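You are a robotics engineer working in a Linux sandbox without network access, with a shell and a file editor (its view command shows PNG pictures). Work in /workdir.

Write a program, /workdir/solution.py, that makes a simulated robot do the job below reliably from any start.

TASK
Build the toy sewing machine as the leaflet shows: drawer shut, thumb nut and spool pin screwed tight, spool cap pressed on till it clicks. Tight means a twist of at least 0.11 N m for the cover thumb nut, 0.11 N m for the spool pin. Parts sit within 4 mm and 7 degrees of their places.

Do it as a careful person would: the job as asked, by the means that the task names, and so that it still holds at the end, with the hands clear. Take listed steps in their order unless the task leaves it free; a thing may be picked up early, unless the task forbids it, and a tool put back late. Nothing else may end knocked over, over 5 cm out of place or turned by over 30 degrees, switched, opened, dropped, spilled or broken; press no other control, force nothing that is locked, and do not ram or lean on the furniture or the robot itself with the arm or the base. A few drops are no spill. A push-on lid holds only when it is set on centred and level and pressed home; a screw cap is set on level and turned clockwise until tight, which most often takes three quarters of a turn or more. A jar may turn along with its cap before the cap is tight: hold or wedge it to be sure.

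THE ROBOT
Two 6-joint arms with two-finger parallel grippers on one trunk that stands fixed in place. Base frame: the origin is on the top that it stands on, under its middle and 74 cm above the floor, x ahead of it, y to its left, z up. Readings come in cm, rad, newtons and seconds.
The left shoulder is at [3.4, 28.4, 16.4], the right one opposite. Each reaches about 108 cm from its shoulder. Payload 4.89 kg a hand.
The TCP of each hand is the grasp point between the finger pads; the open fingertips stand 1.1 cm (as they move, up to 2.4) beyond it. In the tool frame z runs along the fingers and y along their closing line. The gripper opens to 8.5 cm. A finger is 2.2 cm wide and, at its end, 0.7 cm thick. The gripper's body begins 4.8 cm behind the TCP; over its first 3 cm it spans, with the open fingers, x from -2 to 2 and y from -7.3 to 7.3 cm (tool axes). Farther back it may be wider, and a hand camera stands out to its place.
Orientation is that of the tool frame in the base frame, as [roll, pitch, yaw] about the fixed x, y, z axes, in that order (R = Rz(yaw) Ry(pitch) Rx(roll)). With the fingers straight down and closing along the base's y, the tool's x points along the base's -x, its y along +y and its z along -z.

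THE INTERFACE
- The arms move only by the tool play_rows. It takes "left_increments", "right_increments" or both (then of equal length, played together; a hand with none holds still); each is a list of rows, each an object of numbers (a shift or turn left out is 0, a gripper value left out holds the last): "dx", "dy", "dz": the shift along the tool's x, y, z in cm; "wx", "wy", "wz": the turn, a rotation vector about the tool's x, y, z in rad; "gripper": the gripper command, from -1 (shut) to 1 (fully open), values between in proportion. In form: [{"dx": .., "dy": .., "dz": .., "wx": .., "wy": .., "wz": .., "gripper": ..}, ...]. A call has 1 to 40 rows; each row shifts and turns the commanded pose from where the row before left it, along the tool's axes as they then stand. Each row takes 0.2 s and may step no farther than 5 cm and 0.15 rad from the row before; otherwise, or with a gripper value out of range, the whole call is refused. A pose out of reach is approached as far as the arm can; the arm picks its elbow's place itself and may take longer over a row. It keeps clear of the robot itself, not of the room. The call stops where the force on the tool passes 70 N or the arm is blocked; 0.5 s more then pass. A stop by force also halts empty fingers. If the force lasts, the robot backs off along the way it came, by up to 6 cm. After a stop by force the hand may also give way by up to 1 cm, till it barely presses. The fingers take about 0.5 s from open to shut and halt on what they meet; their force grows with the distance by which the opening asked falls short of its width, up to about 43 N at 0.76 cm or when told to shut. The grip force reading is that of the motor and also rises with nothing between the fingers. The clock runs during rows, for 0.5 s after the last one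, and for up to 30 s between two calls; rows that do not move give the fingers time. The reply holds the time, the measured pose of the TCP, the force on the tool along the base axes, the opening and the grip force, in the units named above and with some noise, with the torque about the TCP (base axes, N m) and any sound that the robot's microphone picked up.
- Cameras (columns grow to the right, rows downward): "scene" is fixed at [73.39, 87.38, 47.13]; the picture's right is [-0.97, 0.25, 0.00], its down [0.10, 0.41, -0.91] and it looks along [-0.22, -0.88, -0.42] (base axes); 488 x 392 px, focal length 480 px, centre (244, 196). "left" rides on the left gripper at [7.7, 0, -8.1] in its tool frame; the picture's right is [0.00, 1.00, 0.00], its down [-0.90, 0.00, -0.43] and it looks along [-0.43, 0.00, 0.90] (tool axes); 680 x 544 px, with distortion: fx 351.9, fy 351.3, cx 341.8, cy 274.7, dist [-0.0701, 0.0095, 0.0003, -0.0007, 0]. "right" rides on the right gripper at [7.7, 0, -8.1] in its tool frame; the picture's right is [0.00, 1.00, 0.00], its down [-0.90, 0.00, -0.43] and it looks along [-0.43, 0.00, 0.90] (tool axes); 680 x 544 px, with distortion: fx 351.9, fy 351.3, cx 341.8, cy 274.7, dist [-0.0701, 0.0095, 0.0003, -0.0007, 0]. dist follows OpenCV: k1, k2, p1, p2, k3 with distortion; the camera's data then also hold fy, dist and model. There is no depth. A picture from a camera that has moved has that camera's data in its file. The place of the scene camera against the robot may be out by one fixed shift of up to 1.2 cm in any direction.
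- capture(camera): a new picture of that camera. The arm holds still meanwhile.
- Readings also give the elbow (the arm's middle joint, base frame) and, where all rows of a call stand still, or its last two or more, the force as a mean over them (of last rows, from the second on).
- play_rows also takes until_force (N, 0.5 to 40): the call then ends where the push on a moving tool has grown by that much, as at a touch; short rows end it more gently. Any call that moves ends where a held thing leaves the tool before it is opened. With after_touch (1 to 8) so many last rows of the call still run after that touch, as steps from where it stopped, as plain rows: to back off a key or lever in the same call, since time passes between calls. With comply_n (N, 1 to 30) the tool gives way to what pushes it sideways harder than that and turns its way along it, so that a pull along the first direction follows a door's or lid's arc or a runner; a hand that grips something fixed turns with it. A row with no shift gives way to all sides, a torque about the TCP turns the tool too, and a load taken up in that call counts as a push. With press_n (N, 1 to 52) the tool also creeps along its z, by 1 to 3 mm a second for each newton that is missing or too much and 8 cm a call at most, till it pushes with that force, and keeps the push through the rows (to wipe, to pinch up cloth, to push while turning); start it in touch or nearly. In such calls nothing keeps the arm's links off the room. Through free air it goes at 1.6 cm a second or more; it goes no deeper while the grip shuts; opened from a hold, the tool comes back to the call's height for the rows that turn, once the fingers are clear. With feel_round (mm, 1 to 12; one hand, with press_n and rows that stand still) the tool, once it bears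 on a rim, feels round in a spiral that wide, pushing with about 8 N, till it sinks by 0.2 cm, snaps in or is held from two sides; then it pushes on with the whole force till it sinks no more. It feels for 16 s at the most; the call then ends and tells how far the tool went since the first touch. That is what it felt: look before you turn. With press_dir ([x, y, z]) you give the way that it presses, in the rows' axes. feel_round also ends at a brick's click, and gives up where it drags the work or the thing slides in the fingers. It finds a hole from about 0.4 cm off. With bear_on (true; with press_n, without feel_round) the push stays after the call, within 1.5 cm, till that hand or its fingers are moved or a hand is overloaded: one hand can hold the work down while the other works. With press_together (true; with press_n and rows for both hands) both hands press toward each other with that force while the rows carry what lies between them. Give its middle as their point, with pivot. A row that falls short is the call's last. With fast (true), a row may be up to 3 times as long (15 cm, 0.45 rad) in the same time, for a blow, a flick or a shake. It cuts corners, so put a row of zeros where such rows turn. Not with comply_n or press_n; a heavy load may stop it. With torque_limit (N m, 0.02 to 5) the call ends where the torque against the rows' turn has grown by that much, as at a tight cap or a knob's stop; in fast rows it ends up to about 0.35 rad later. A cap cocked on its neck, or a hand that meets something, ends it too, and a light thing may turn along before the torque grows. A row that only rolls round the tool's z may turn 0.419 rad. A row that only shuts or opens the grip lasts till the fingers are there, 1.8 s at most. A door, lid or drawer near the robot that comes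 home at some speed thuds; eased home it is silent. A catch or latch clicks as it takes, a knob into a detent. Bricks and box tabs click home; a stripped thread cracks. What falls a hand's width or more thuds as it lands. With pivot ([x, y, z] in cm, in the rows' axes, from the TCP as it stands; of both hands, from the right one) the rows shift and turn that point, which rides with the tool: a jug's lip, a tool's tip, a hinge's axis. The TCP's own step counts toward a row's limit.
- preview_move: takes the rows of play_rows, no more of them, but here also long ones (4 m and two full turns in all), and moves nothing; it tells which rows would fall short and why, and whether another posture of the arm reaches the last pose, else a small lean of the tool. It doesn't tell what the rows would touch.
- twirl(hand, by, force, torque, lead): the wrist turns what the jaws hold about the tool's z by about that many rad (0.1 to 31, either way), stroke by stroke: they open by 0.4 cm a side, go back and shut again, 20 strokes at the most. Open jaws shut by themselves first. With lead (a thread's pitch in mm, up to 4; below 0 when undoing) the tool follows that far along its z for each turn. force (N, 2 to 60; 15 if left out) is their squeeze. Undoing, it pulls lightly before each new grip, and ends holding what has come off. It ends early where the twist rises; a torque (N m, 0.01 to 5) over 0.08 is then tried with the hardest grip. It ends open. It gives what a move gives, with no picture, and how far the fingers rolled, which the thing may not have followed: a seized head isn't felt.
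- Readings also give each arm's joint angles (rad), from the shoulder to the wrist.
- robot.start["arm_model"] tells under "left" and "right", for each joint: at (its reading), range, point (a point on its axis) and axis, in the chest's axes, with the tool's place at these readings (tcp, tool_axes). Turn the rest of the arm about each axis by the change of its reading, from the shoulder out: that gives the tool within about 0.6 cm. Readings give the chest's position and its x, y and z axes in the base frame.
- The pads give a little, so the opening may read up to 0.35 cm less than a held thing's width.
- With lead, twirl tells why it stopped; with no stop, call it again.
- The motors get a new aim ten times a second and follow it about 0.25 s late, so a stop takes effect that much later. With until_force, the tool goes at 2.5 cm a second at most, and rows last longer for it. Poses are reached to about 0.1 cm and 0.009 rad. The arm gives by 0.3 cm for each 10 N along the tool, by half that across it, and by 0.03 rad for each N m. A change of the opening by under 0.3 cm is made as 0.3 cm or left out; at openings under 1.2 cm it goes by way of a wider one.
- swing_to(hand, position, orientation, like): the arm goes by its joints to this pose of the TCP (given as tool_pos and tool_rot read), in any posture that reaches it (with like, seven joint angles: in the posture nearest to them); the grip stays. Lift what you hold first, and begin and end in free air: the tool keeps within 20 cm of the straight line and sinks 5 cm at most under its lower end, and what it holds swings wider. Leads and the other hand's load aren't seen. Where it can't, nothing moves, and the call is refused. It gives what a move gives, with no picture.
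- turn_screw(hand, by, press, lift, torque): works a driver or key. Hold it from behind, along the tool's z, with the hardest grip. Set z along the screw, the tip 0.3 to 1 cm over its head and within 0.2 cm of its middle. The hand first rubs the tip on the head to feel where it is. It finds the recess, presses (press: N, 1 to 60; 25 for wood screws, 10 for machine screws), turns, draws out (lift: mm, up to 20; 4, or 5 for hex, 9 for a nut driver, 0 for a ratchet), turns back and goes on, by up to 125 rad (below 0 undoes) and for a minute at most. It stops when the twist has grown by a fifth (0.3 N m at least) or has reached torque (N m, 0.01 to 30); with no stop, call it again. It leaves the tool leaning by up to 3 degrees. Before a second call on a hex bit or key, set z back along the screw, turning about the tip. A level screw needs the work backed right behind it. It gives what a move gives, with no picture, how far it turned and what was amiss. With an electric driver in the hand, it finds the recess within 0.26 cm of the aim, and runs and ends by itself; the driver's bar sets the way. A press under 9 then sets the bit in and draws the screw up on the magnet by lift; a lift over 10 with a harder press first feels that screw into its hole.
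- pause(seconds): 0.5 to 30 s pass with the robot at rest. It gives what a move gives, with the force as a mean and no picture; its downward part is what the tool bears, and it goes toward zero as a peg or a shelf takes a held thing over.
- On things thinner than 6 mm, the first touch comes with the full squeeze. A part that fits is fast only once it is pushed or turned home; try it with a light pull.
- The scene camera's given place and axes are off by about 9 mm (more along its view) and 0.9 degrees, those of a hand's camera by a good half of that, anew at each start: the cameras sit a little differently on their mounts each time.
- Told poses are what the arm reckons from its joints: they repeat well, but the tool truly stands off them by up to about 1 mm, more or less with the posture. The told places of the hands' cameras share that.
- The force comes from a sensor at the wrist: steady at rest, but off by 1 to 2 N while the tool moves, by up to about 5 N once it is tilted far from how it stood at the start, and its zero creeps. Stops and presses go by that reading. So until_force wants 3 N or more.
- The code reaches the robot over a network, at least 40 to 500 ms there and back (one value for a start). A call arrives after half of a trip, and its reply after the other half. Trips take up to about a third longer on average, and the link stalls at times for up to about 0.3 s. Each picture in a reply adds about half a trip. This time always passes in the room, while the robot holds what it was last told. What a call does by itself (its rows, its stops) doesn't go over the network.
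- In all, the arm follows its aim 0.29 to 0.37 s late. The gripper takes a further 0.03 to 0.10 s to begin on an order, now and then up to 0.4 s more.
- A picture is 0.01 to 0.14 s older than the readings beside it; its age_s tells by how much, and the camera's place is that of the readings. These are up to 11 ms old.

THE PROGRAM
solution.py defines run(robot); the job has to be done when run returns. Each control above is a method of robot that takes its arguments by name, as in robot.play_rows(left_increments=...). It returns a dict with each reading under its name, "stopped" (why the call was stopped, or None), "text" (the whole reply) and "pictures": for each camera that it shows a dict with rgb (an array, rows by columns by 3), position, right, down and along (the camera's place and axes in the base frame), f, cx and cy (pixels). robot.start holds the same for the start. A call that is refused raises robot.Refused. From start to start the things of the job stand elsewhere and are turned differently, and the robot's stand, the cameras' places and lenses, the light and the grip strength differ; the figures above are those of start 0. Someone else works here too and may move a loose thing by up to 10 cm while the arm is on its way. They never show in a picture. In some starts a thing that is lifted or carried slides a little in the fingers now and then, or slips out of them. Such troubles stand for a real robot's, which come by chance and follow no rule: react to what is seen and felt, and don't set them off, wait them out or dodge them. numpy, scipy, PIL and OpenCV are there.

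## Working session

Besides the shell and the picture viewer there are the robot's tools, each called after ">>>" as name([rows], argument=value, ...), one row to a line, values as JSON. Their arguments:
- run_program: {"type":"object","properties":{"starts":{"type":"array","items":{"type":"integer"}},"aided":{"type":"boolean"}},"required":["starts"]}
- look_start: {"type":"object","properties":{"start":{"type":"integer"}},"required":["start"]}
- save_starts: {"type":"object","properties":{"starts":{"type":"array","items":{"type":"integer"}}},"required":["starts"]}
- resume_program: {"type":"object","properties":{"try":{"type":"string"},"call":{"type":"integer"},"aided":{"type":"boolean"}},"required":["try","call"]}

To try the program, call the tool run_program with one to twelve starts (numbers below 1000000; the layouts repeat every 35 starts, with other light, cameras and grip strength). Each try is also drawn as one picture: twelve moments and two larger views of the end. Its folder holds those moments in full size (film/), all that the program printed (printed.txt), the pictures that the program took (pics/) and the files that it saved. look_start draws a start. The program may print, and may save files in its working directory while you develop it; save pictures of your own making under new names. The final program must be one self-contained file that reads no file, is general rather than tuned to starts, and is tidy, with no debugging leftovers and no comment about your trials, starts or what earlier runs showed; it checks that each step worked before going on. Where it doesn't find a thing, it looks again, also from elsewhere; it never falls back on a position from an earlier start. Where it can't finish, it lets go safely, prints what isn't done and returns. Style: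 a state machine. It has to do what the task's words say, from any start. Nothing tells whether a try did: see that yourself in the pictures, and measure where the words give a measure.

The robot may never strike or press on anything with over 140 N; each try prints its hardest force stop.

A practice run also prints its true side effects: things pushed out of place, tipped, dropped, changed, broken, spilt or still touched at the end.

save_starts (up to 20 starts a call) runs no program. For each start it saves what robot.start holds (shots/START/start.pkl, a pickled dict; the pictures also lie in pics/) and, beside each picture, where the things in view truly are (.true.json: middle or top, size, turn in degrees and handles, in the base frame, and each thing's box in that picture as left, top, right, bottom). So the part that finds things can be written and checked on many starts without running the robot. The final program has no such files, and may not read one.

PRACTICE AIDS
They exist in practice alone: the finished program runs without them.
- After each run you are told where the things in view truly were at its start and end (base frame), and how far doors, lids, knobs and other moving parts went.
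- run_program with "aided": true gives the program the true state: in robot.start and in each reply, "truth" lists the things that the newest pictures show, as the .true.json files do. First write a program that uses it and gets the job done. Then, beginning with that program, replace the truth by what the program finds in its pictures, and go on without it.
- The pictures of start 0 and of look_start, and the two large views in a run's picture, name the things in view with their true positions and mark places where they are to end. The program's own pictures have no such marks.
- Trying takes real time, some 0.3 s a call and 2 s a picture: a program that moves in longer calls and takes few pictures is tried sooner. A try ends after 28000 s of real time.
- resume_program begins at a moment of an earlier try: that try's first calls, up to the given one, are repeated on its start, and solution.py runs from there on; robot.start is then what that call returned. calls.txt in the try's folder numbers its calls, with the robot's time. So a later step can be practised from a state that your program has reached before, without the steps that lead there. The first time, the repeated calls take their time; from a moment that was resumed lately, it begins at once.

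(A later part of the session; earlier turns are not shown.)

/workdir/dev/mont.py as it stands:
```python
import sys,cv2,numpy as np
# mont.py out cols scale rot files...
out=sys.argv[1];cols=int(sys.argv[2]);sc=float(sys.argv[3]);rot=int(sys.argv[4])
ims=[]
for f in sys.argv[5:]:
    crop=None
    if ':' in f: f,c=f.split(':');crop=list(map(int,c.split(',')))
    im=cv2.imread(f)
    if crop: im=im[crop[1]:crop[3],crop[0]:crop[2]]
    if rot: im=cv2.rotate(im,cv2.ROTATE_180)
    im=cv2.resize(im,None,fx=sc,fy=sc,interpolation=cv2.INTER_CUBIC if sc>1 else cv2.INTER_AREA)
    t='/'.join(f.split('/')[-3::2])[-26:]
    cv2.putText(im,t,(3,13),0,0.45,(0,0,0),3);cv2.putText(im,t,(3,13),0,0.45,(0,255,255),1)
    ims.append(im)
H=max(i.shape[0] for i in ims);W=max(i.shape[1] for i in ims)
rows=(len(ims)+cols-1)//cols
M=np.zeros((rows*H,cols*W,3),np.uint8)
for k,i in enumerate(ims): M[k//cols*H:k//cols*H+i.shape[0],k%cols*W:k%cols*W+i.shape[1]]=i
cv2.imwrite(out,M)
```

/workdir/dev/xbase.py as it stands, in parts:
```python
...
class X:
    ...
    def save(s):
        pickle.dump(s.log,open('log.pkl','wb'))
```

```bash
cd /workdir; head -85 runs/005_start9/printed.txt
```

```text
move left [40 50 35] err [-0.07  0.    0.  ] [-0.004 -0.005  0.   ] t 2.0 F [0.1, -0.1, -0.3]
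0 base right 0 0 35 [-0.07  0.04 -0.01]
1 base right 1.57 0 30 [ 0.01  0.04 -0.02]
2 base right -2.4 0.2 30 [ 0.04 -0.01 -0.05]
3 base right -1.57 0 30 [ 0.02  0.07 -0.09]
4 toy drawer right 0 -0.44 16.0 [ 0.13  0.08 -0.  ]
5 toy drawer right 1.57 0.35 15.0 [ 0.06 -0.03  0.05]
6 toy drawer right 0 0.6 15.0 [-0.03  0.01 -0.04]
7 toy drawer right -1.57 0.35 15.0 [ 0.03  0.05 -0.01]
8 toy drawer right -2.7 0.6 15.0 [-0.05 -0.03 -0.01]
9 toy needle plate right 0 -0.44 19.0 [ 0.11 -0.04  0.01]
10 toy needle plate right 1.57 0.35 19.0 [ 0.01 -0.04  0.01]
11 toy needle plate right 0 0.6 20.5 [-0.01  0.03  0.02]
12 toy needle plate right -1.57 0.35 19.0 [0.02 0.   0.05]
13 toy needle plate right -2.7 0.6 15.5 [-0.01 -0.01 -0.03]
14 toy pincushion right 0 -0.44 18.5 [ 0.01  0.04 -0.02]
15 toy pincushion right 1.57 0.35 14.5 [0.06 0.04 0.05]
16 toy pincushion right 0 0.6 22.5 [-0.04 -0.06 -0.05]
17 toy pincushion right -1.57 0.35 14.5 [ 0.01 -0.02  0.03]
18 toy pincushion right -2.7 0.6 16.0 [-0.09 -0.14 12.86]
19 toy arm right 0 -0.44 17.5 [-0.04 -0.03 -0.05]
20 toy arm right 1.57 0.35 17.0 [0.07 0.04 0.02]
21 toy arm right 0 0.6 18.5 [-0.06 -0.02  0.02]
22 toy arm right -1.57 0.35 17.0 [ 0.11  0.   -0.08]
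23 toy arm right -2.7 0.6 18.5 [-0.03 -0.04  0.06]
24 handwheel shaft right 0 -0.44 17.0 [-0.    0.01  0.02]
25 handwheel shaft right 1.57 0.35 18.0 [-0.02 -0.01 -0.02]
26 handwheel shaft right 0 0.6 19.5 [ 0.  0. -0.]
27 handwheel shaft right -1.57 0.35 18.0 [ 0.05 -0.03 -0.02]
28 handwheel shaft right -2.7 0.6 17.0 [-0.05 -0.01 -0.  ]
29 top cover right 0 -0.44 20.5 [-0.01  0.01 -0.01]
30 top cover right 1.57 0.35 21.5 [0.02 0.01 0.01]
31 top cover right 0 0.6 24.0 [-0.12 -0.07  0.04]
32 top cover right -1.57 0.35 21.5 [ 0.07  0.02 -0.01]
33 top cover right -2.7 0.6 23.5 [ 0.02  0.01 -0.  ]
move right [ 54.01 -18.98  30.  ] err [-0.09 -0.05  0.  ] [ 0.002 -0.005  0.   ] t 186.5 F [-0.7, 0.7, -0.2]
move right [ 54.01 -18.98  33.  ] err [ 0.08  0.08 -0.02] [0.002 0.006 0.004] t 189.5 F [0.1, -0.2, -0.6]
move right [ 40 -50  35] err [-0.1   0.05  0.05] [ 0.002 -0.    -0.004] t 192.4 F [0.1, 0.0, -0.2]
34 base left 0 0 35 [-0.05  0.03 -0.1 ]
35 base left 1.57 0 30 [ 0.01  0.03 -0.11]
36 base left 2.4 0.2 30 [0.01 0.02 0.08]
37 base left -1.57 0 30 [-0.05 -0.04 -0.08]
38 toy bobbin left 0 -0.44 18.0 [ 0.    0.07 -0.  ]
39 toy bobbin left 1.57 0.35 14.5 [-0.03 -0.03  0.04]
40 toy bobbin left 0 0.6 32.5 [-0.   -0.04 -0.07]
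41 toy bobbin left -1.57 0.35 15.5 [ 0.01  0.03 -0.03]
42 toy bobbin left -3.1 0.6 19.0 [-0.31 -0.03 12.13]
43 toy thimble left 0 -0.44 13 [ 0.13 -0.03  0.2 ]
44 toy thimble left 1.57 0.35 14.0 [-0.04 -0.02 -0.21]
45 toy thimble left 0 0.6 13.5 [0.03 0.06 0.07]
46 toy thimble left -1.57 0.35 13 [-0.04 -0.05 -0.09]
47 toy thimble left -3.1 0.6 13.5 [0.25 0.06 0.12]
48 toy pillar left 0 -0.44 18.0 [ 0.01  0.08 -0.09]
49 toy pillar left 1.57 0.35 18.0 [ 0.05 -0.02  0.01]
50 toy pillar left 0 0.6 23.5 [-0.04  0.08  0.02]
51 toy pillar left -1.57 0.35 18.0 [ 0.03  0.07 -0.01]
stopped stopped in row 19 (left hand): the arm was blocked (upper arm on something outside); the commanded pose is now the measured one
52 toy pillar left -3.1 0.6 19.0 [-0.33 -0.06  9.41]
53 tension knob left 0 -0.44 13.5 [ 0.01 -0.06 -0.04]
54 tension knob left 1.57 0.35 14.0 [-0.04  0.09 -0.04]
55 tension knob left 0 0.6 23.5 [-0.03 -0.04 -0.  ]
56 tension knob left -1.57 0.35 14.0 [ 0.07  0.04 -0.01]
57 tension knob left -3.1 0.6 14.0 [-0.13 -0.14 12.27]
58 needle bar left 0 -0.44 20.5 [ 0.    0.01 -0.03]
59 needle bar left 1.57 0.35 19.5 [-0.01  0.    0.05]
60 needle bar left 0 0.6 24.0 [0.18 0.33 5.38]
61 needle bar left -1.57 0.35 21.0 [ 0.47 -0.59  0.36]
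62 needle bar left -3.1 0.6 24.0 [-0.71  0.02  5.27]
63 presser bar left 0 -0.44 20.0 [-0.07 -0.04  0.04]
64 presser bar left 1.57 0.35 20.0 [0.03 0.04 0.03]
65 presser bar left 0 0.6 22.5 [ 0.82 -0.13  5.53]
66 presser bar left -1.57 0.35 20.0 [ 0.3  -0.44  0.1 ]
67 presser bar left -3.1 0.6 22.5 [-1.12  0.33  5.32]
68 toy spool left 0 -0.44 16.5 [-0.    0.01 -0.04]
69 toy spool left 1.57 0.35 23.0 [ 0.03 -0.01  0.14]
stopped stopped in row 20 (left hand): the arm was blocked; the commanded pose is now the measured one
70 toy spool left 0 0.6 15.5 [ 0.41 -0.16  6.7 ]
71 toy spool left -1.57 0.35 17.5 [-0.07 -0.05  0.06]
72 toy spool left -3.1 0.6 31.0 [ 0.02  0.02 -0.04]
73 cover thumb nut left 0 -0.44 16.0 [ 0.07  0.01 -0.  ]
74 cover thumb nut left 1.57 0.35 19.0 [-0.09 -0.   -0.03]
stopped stopped in row 19 (left hand): the arm was blocked (forearm on something outside); the commanded pose is now the measured one
75 cover thumb nut left 0 0.6 29.5 [ 0.63 -0.12  4.46]
76 cover thumb nut left -1.57 0.35 16.5 [0.02 0.03 0.02]
77 cover thumb nut left -3.1 0.6 15.5 [-0.06  0.01 -0.  ]
```

View /workdir/runs/005_start9/film.png

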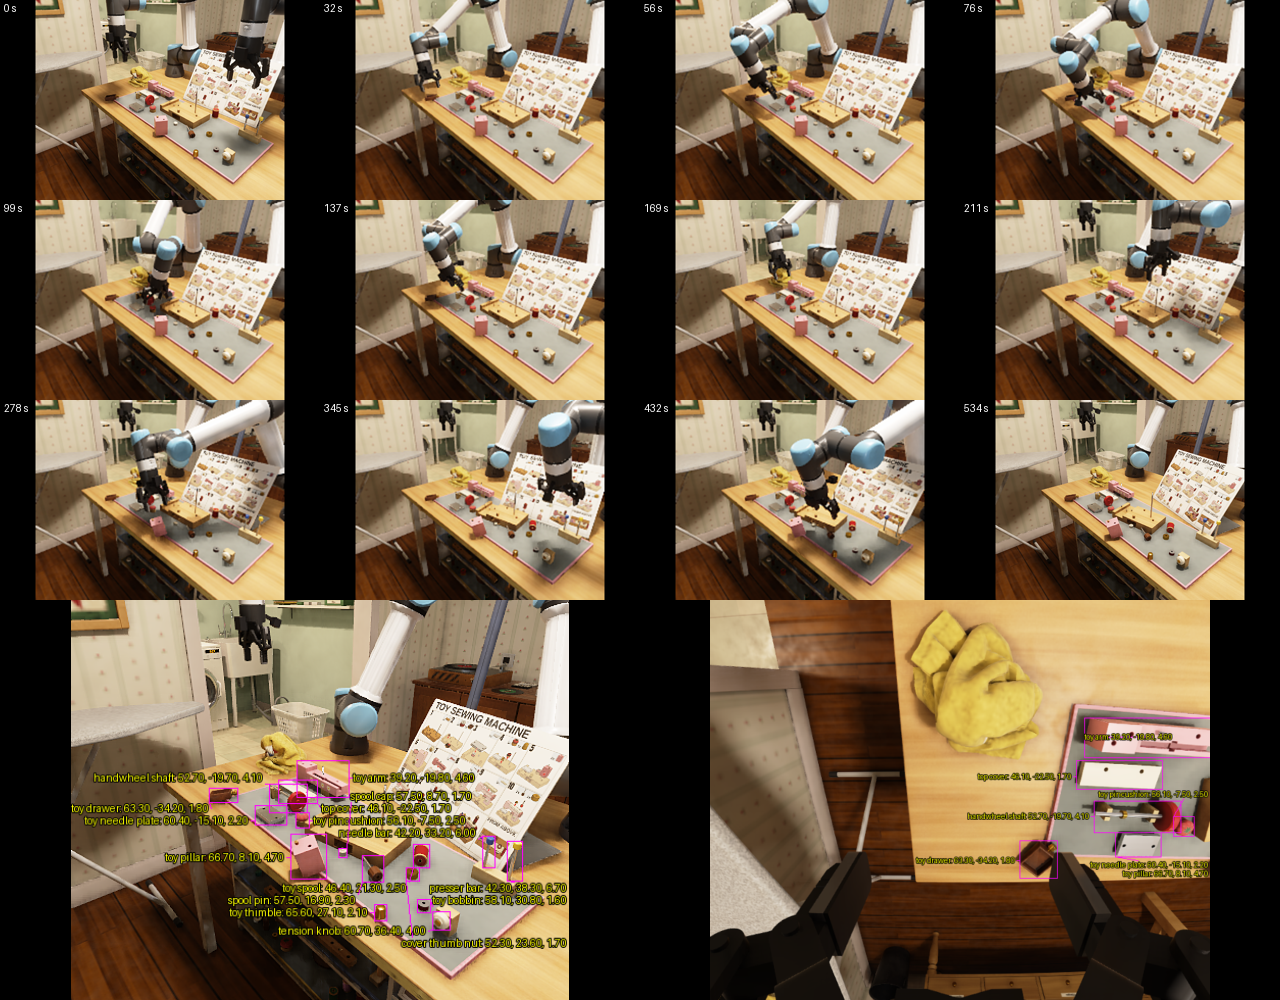

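```bash
cd /workdir && cat > dev/dump.py <<'E'
import sys,pickle,cv2,os
L=pickle.load(open(sys.argv[1]+'/log.pkl','rb'))
os.makedirs(sys.argv[1]+'/v',exist_ok=True)
for i,l in enumerate(L): cv2.imwrite(f'{sys.argv[1]}/v/{i}.png',l['pic']['rgb'][:,:,::-1])
print(len(L))
E
python3 dev/dump.py runs/005_start9; V=runs/005_start9/v; python3 dev/mont.py tmp/a.png 3 1 0 $V/{0,1,2,4,5,8,9,10,13}.png:0,0,680,440;  python3 dev/mont.py tmp/b.png 3 1 0 $V/{19,20,21,22,23,24,25,27,28}.png:0,0,680,440
```

```text
95
```

View /workdir/tmp/a.png

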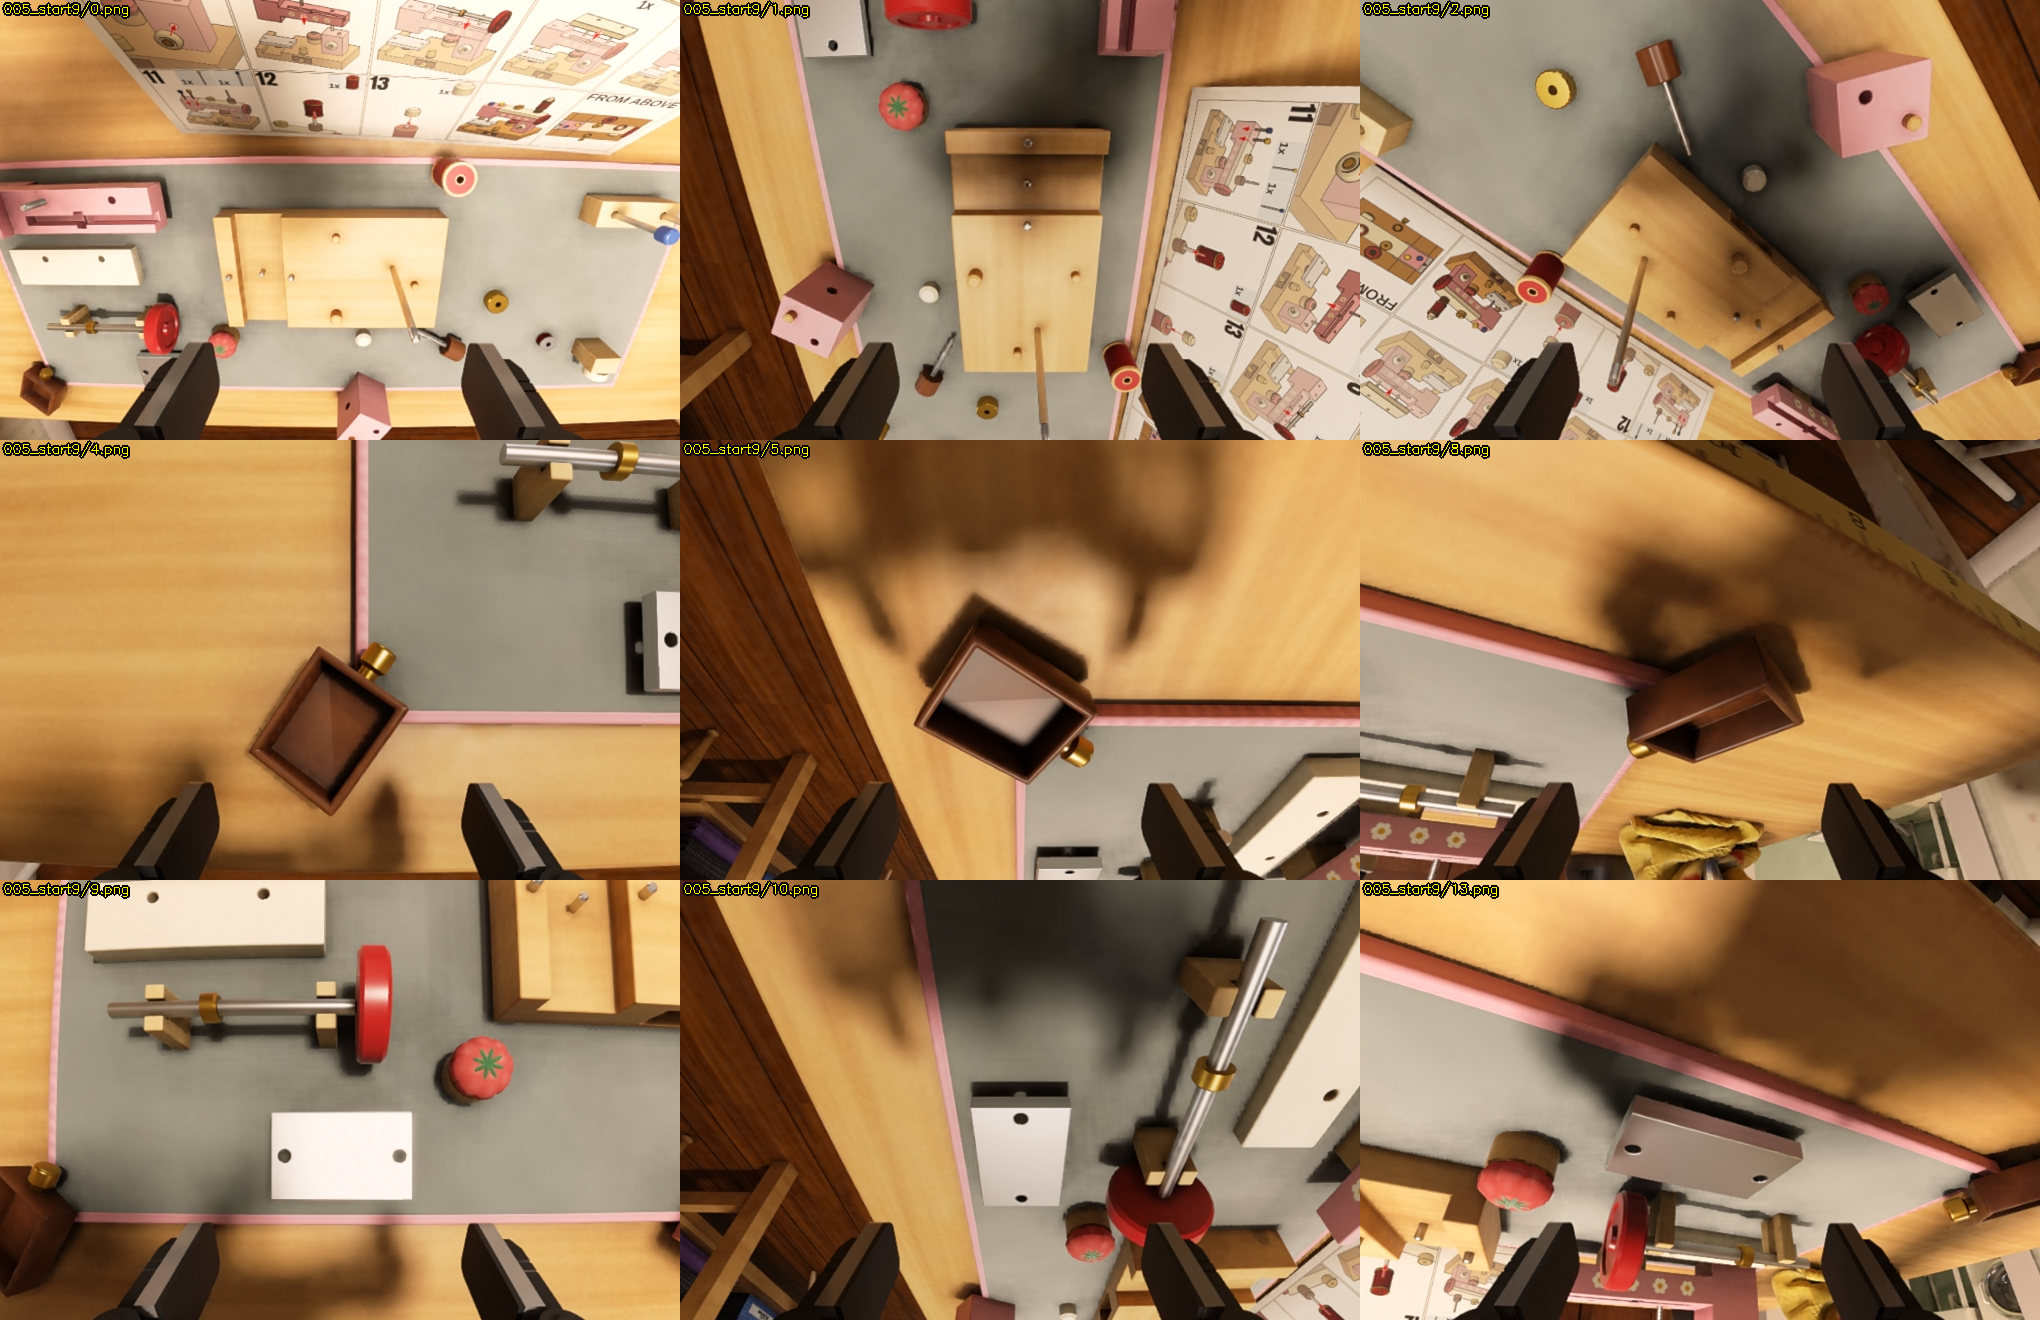

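View /workdir/tmp/b.png

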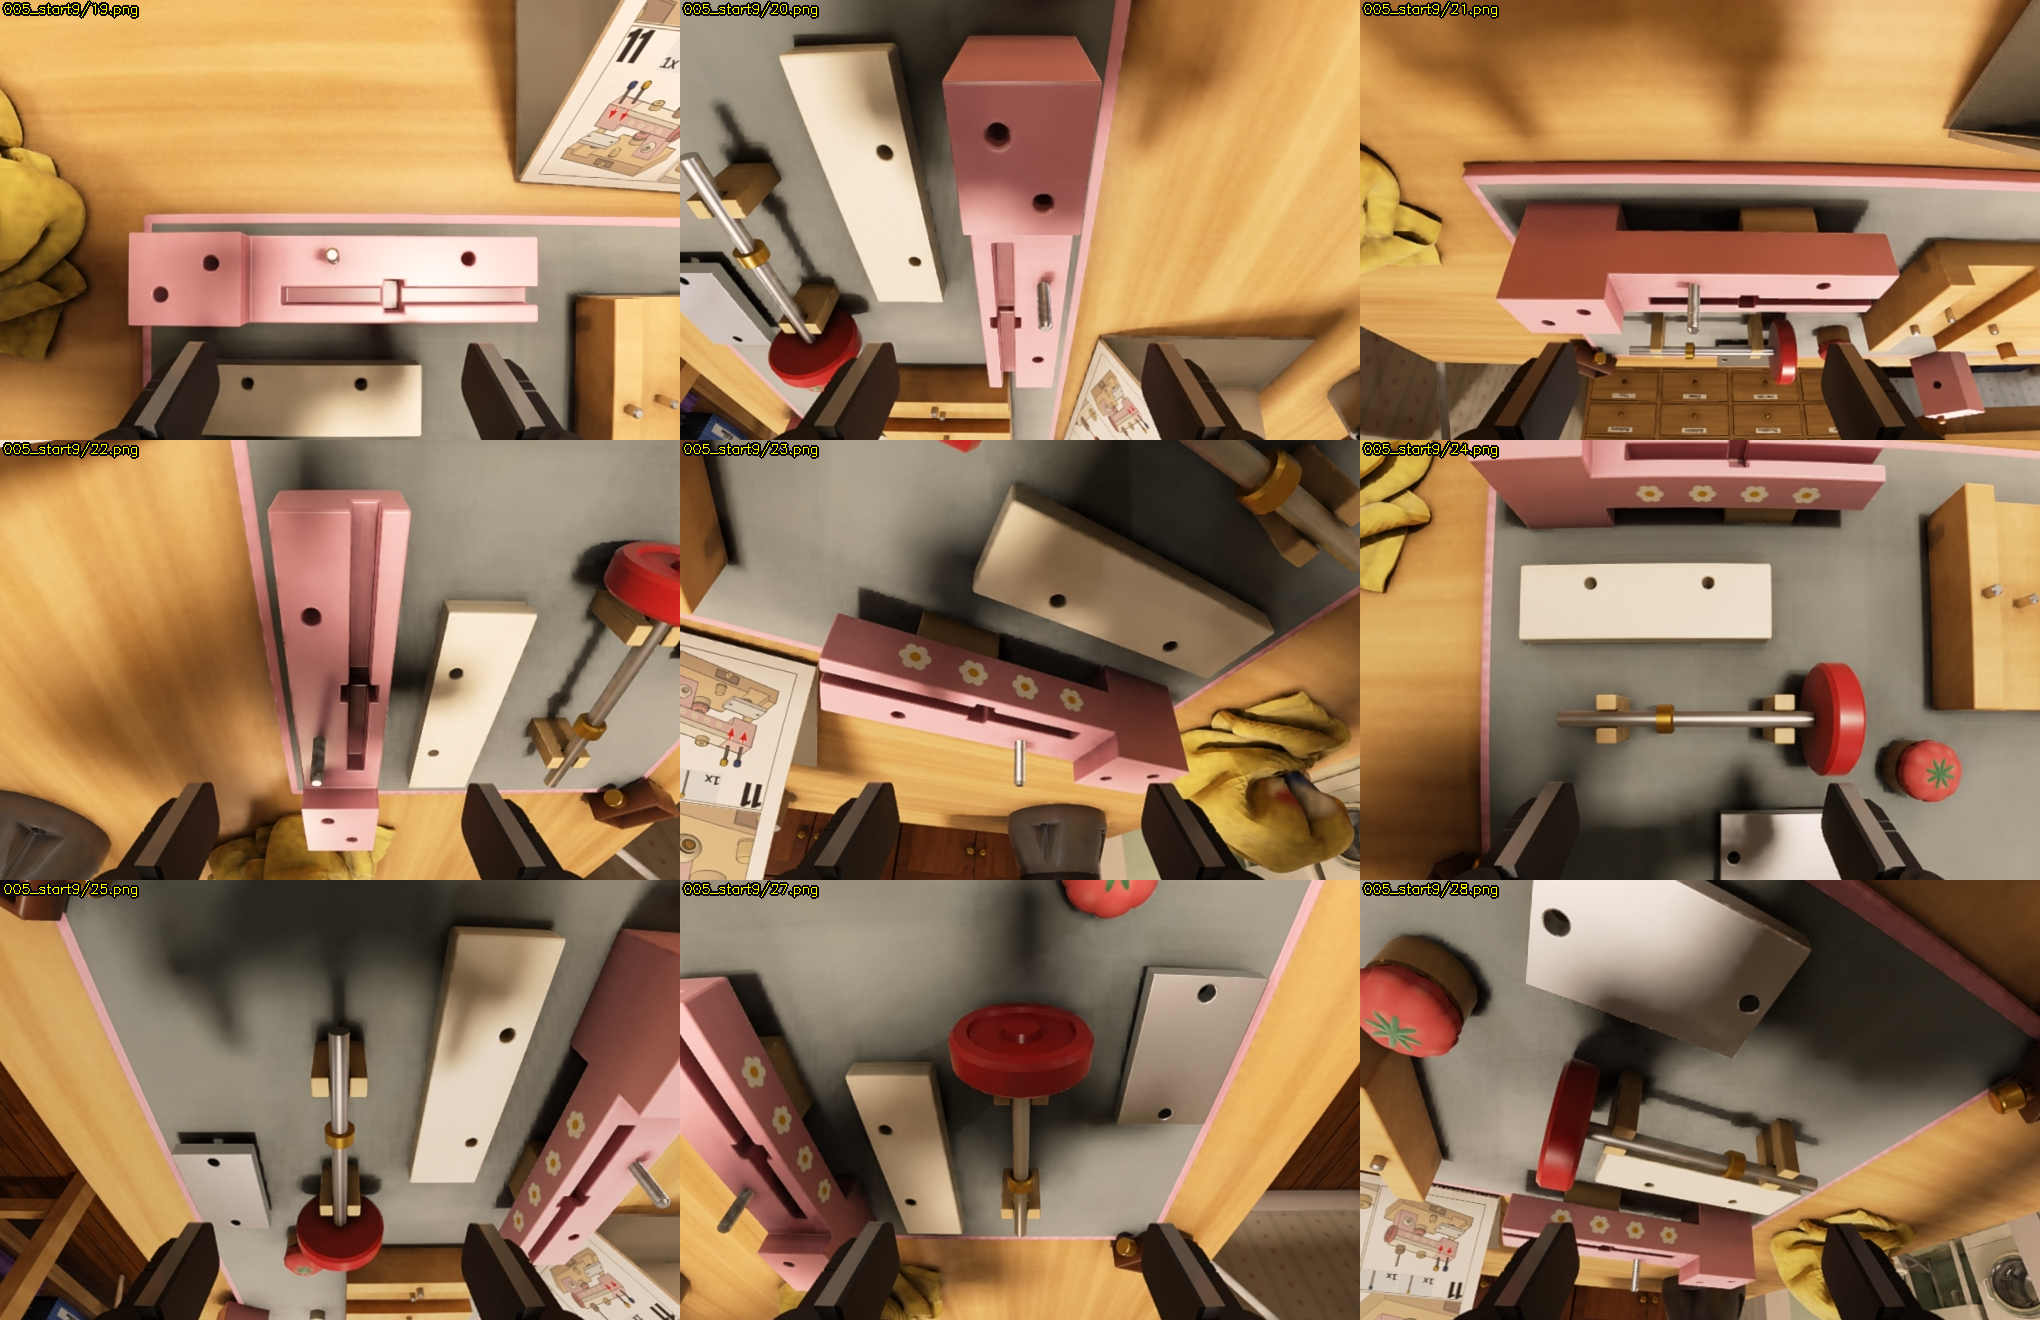

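```bash
cd /workdir && V=runs/005_start9/v; python3 dev/mont.py tmp/a.png 4 1.25 0 $V/{39,41,45,47,48,49,51,53,54,56,59,63,68,76,82,89}.png:140,110,540,410; python3 dev/mont.py tmp/b.png 3 1 0 $V/{88,91,93,90,92,64}.png
```

```text
(no output)
```

View /workdir/tmp/a.png

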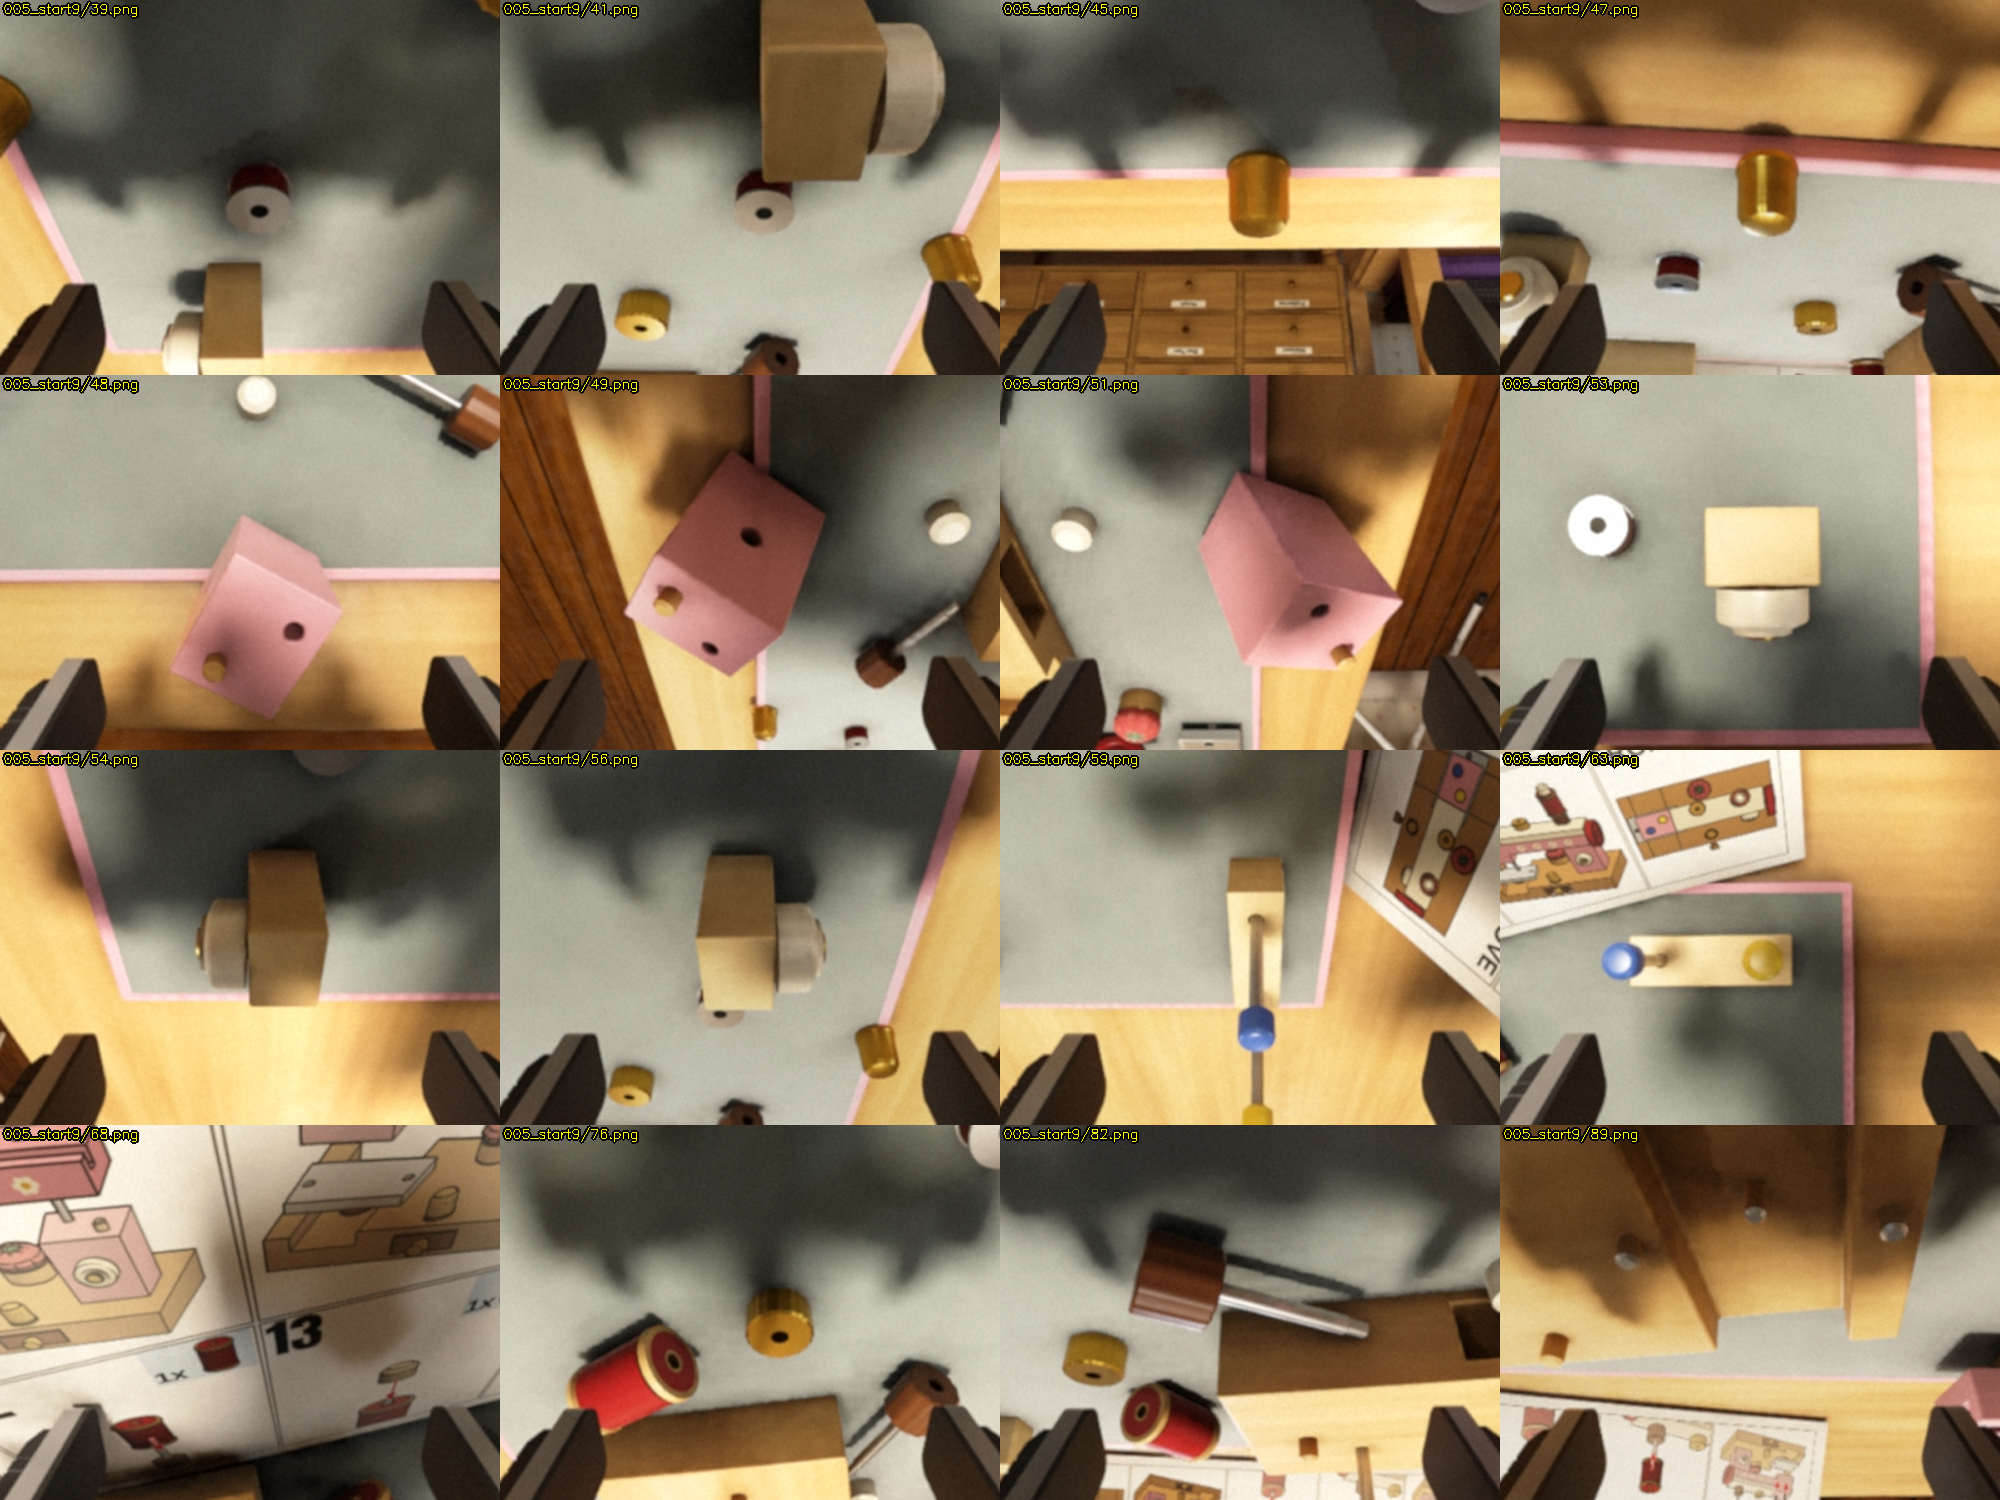

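View /workdir/tmp/b.png

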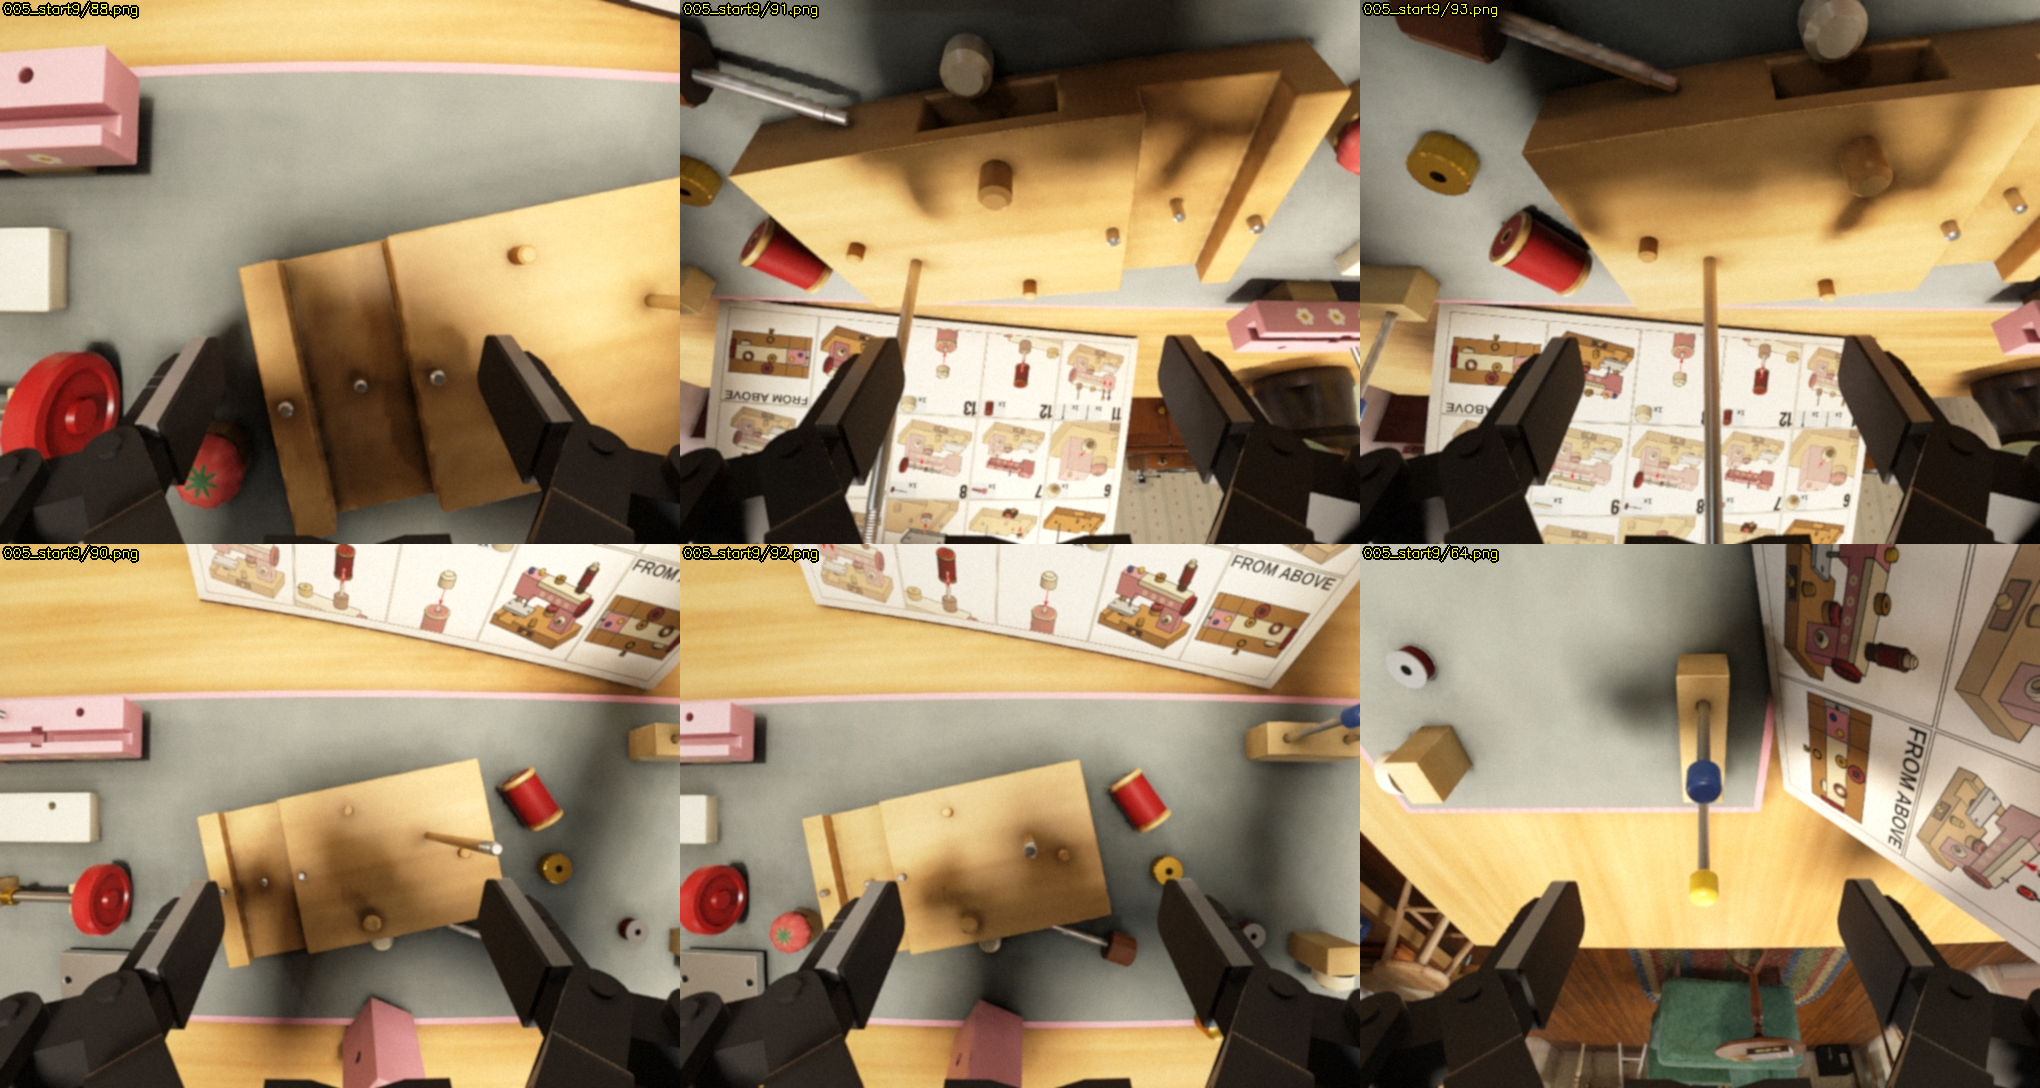

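```bash
cd /workdir && cat > dev/ba.py <<'E'
import pickle,sys,cv2,numpy as np,itertools
from scipy.spatial.transform import Rotation as Rot
from scipy.optimize import least_squares
L=pickle.load(open(sys.argv[1]+'/log.pkl','rb'))
idx=list(range(int(sys.argv[2]),int(sys.argv[3])))
sift=cv2.SIFT_create(contrastThreshold=0.015)
V={}
for i in idx:
    p=L[i]['pic'];g=cv2.cvtColor(p['rgb'],cv2.COLOR_RGB2GRAY)
    m=np.full(g.shape,255,np.uint8);m[335:,:230]=0;m[335:,455:]=0;m[500:]=0
    k,d=sift.detectAndCompute(g,m)
    K=np.array([[p['f'],0,p['cx']],[0,p['fy'],p['cy']],[0,0,1]])
    uv=np.array([q.pt for q in k])-0.25
    R=np.array([p['right'],p['down'],p['along']]).T
    n=cv2.undistortPoints(uv[:,None],K,np.array(p['dist']))[:,0]
    V[i]=(n,d,R,np.array(p['position']))
print(p['f'],p['cx'],p['cy'],p['dist'])
h=L[idx[0]]['cam']
for i in idx[:6]:
    r=L[i]['prev'];Rt=Rot.from_euler('xyz',r[h+'_tool_rot']).as_matrix();print(np.round(Rt.T@(V[i][3]-r[h+'_tool_pos']),3),np.round(Rot.from_matrix(Rt.T@V[i][2]).as_rotvec(),4),L[i]['pic']['age_s'],L[i]['read'])
bf=cv2.BFMatcher();M=[]
for i,j in itertools.combinations(idx,2):
    ms=[a for a,b in bf.knnMatch(V[i][1],V[j][1],k=2) if a.distance<0.75*b.distance]
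    for a in ms: M.append((i,j,*V[i][0][a.queryIdx],*V[j][0][a.trainIdx]))
M=np.array(M);I=M[:,0].astype(int)-idx[0];J=M[:,1].astype(int)-idx[0]
Rs=np.array([V[i][2] for i in idx]);Ps=np.array([V[i][3] for i in idx])
def res(x,sel,pts=False):
    x=np.r_[x,np.zeros(9+6*len(idx)-len(x))]
    e=x[9:].reshape(-1,6)
    R=Rs@Rot.from_rotvec(x[3:6]+e[:,3:]).as_matrix();P=Ps+Rs@x[:3]+e[:,:3]
    def ray(n,k):
        d=np.einsum('nij,nj->ni',R[k],np.c_[(n-x[7:9]/350)/(1+x[6]),np.ones(len(n))]);return d/np.linalg.norm(d,axis=1)[:,None]
    a=ray(M[sel,2:4],I[sel]);b=ray(M[sel,4:6],J[sel]);t=P[J[sel]]-P[I[sel]]
    c=np.cross(a,b);cn=np.linalg.norm(c,axis=1)+1e-9
    s=np.sum(np.cross(t,b)*c,1)/cn**2;u=np.sum(np.cross(t,a)*c,1)/cn**2
    r=np.sum(t*c,1)/cn/np.hypot(s,u)*350
    if pts: return r,s,u,P[I[sel]]+a*s[:,None]
    return np.r_[r,(e/[0.05,0.05,0.05,0.001,0.001,0.001]).ravel()*0.3]
al=np.arange(len(M));x=np.zeros(6)
for th in(15,5,2):
    r,s,u,X=res(x,al,True);sel=al[(abs(r)<th)&(s>8)&(u>8)]
    x=least_squares(res,x,args=(sel,),loss='cauchy',f_scale=th/5).x
    print(len(sel),np.round(x,4),np.median(abs(res(x,sel,True)[0])))
x6=x
for n in(9,9+6*len(idx)):
    y=least_squares(res,np.r_[x,np.zeros(n-6)],args=(sel,),loss='cauchy',f_scale=0.5,x_scale='jac').x
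    print(np.round(y[:9],4),np.median(abs(res(y,sel,True)[0])))
print(np.round(y[9:].reshape(-1,6).std(0),4))
np.save(f'{sys.argv[1]}/he_{h}.npy',x6)
E
python3 dev/ba.py runs/005_start9 0 34; python3 dev/ba.py runs/005_start9 34 42
```

```text
351.9 341.8 274.7 [-0.0701  0.0095  0.0003 -0.0007  0.    ]
[ 7.614 -0.108 -8.085] [-0.3467 -0.3487  1.5426] 0.027 {'stopped': None, 'text': 'taken', 'taken': ''}
[ 7.65  -0.084 -8.07 ] [-0.3492 -0.3479  1.5433] 0.038 {'stopped': None, 'text': 'taken', 'taken': ''}
[ 7.627 -0.065 -8.097] [-0.3502 -0.3494  1.5438] 0.049 {'stopped': None, 'text': 'taken', 'taken': ''}
[ 7.603 -0.078 -8.086] [-0.3504 -0.3517  1.5425] 0.033 {'stopped': None, 'text': 'taken', 'taken': ''}
[ 7.623 -0.091 -8.086] [-0.3478 -0.3517  1.544 ] 0.035 {'stopped': None, 'text': 'taken', 'taken': ''}
[ 7.621 -0.025 -8.083] [-0.3458 -0.3491  1.5437] 0.039 {'stopped': None, 'text': 'taken', 'taken': ''}
3995 [ 0.1147  0.0585 -0.3939  0.0146  0.0013 -0.0032] 0.44959568873542205
3265 [ 0.1182  0.0324 -0.3813  0.0139  0.0016 -0.0042] 0.29081029967471356
2881 [ 0.1212  0.0253 -0.3657  0.0138  0.0016 -0.0044] 0.2357683956461621
[ 1.201e-01  1.840e-02 -3.757e-01  1.530e-02  1.100e-03 -4.400e-03
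  2.000e-04 -1.782e-01 -7.638e-01] 0.23398263088623547
[ 1.103e-01  1.160e-02 -4.040e-01  1.490e-02  2.000e-04 -4.100e-03
  1.200e-03 -5.841e-01 -4.843e-01] 0.18181369239031073
[0.0576 0.0235 0.0297 0.0009 0.0006 0.0011]
351.9 341.8 274.7 [-0.0701  0.0095  0.0003 -0.0007  0.    ]
[ 7.7   0.02 -8.15] [-0.3451 -0.3509  1.5422] 0.05 {'stopped': None, 'text': 'taken', 'taken': ''}
[ 7.724  0.01  -8.156] [-0.3458 -0.3473  1.5442] 0.028 {'stopped': None, 'text': 'taken', 'taken': ''}
[ 7.744  0.038 -8.195] [-0.3486 -0.347   1.5455] 0.054 {'stopped': None, 'text': 'taken', 'taken': ''}
[ 7.736e+00 -5.000e-03 -8.165e+00] [-0.3519 -0.3511  1.5425] 0.031 {'stopped': None, 'text': 'taken', 'taken': ''}
[ 7.774  0.012 -8.155] [-0.3487 -0.3525  1.5434] 0.052 {'stopped': None, 'text': 'taken', 'taken': ''}
[ 7.735  0.023 -8.104] [-0.3464 -0.3481  1.5436] 0.043 {'stopped': None, 'text': 'taken', 'taken': ''}
407 [-0.0307  0.2446  0.1085  0.0077 -0.0112 -0.0008] 0.6507144203778951
337 [-0.1229  0.2385  0.4406  0.0063 -0.009   0.0041] 0.31906723704649015
283 [-0.196   0.2637  0.5216  0.008  -0.007   0.0053] 0.20065914434526483
[-0.1819  0.2739  0.6615  0.0099 -0.0064  0.0049 -0.007   0.4879 -0.2379] 0.1895295796294581
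[-0.1747  0.0947  0.3097 -0.0013 -0.0064  0.0068  0.0128  0.7351  0.7874] 0.17834033833464427
[0.0225 0.017  0.0871 0.0006 0.0005 0.0007]
```

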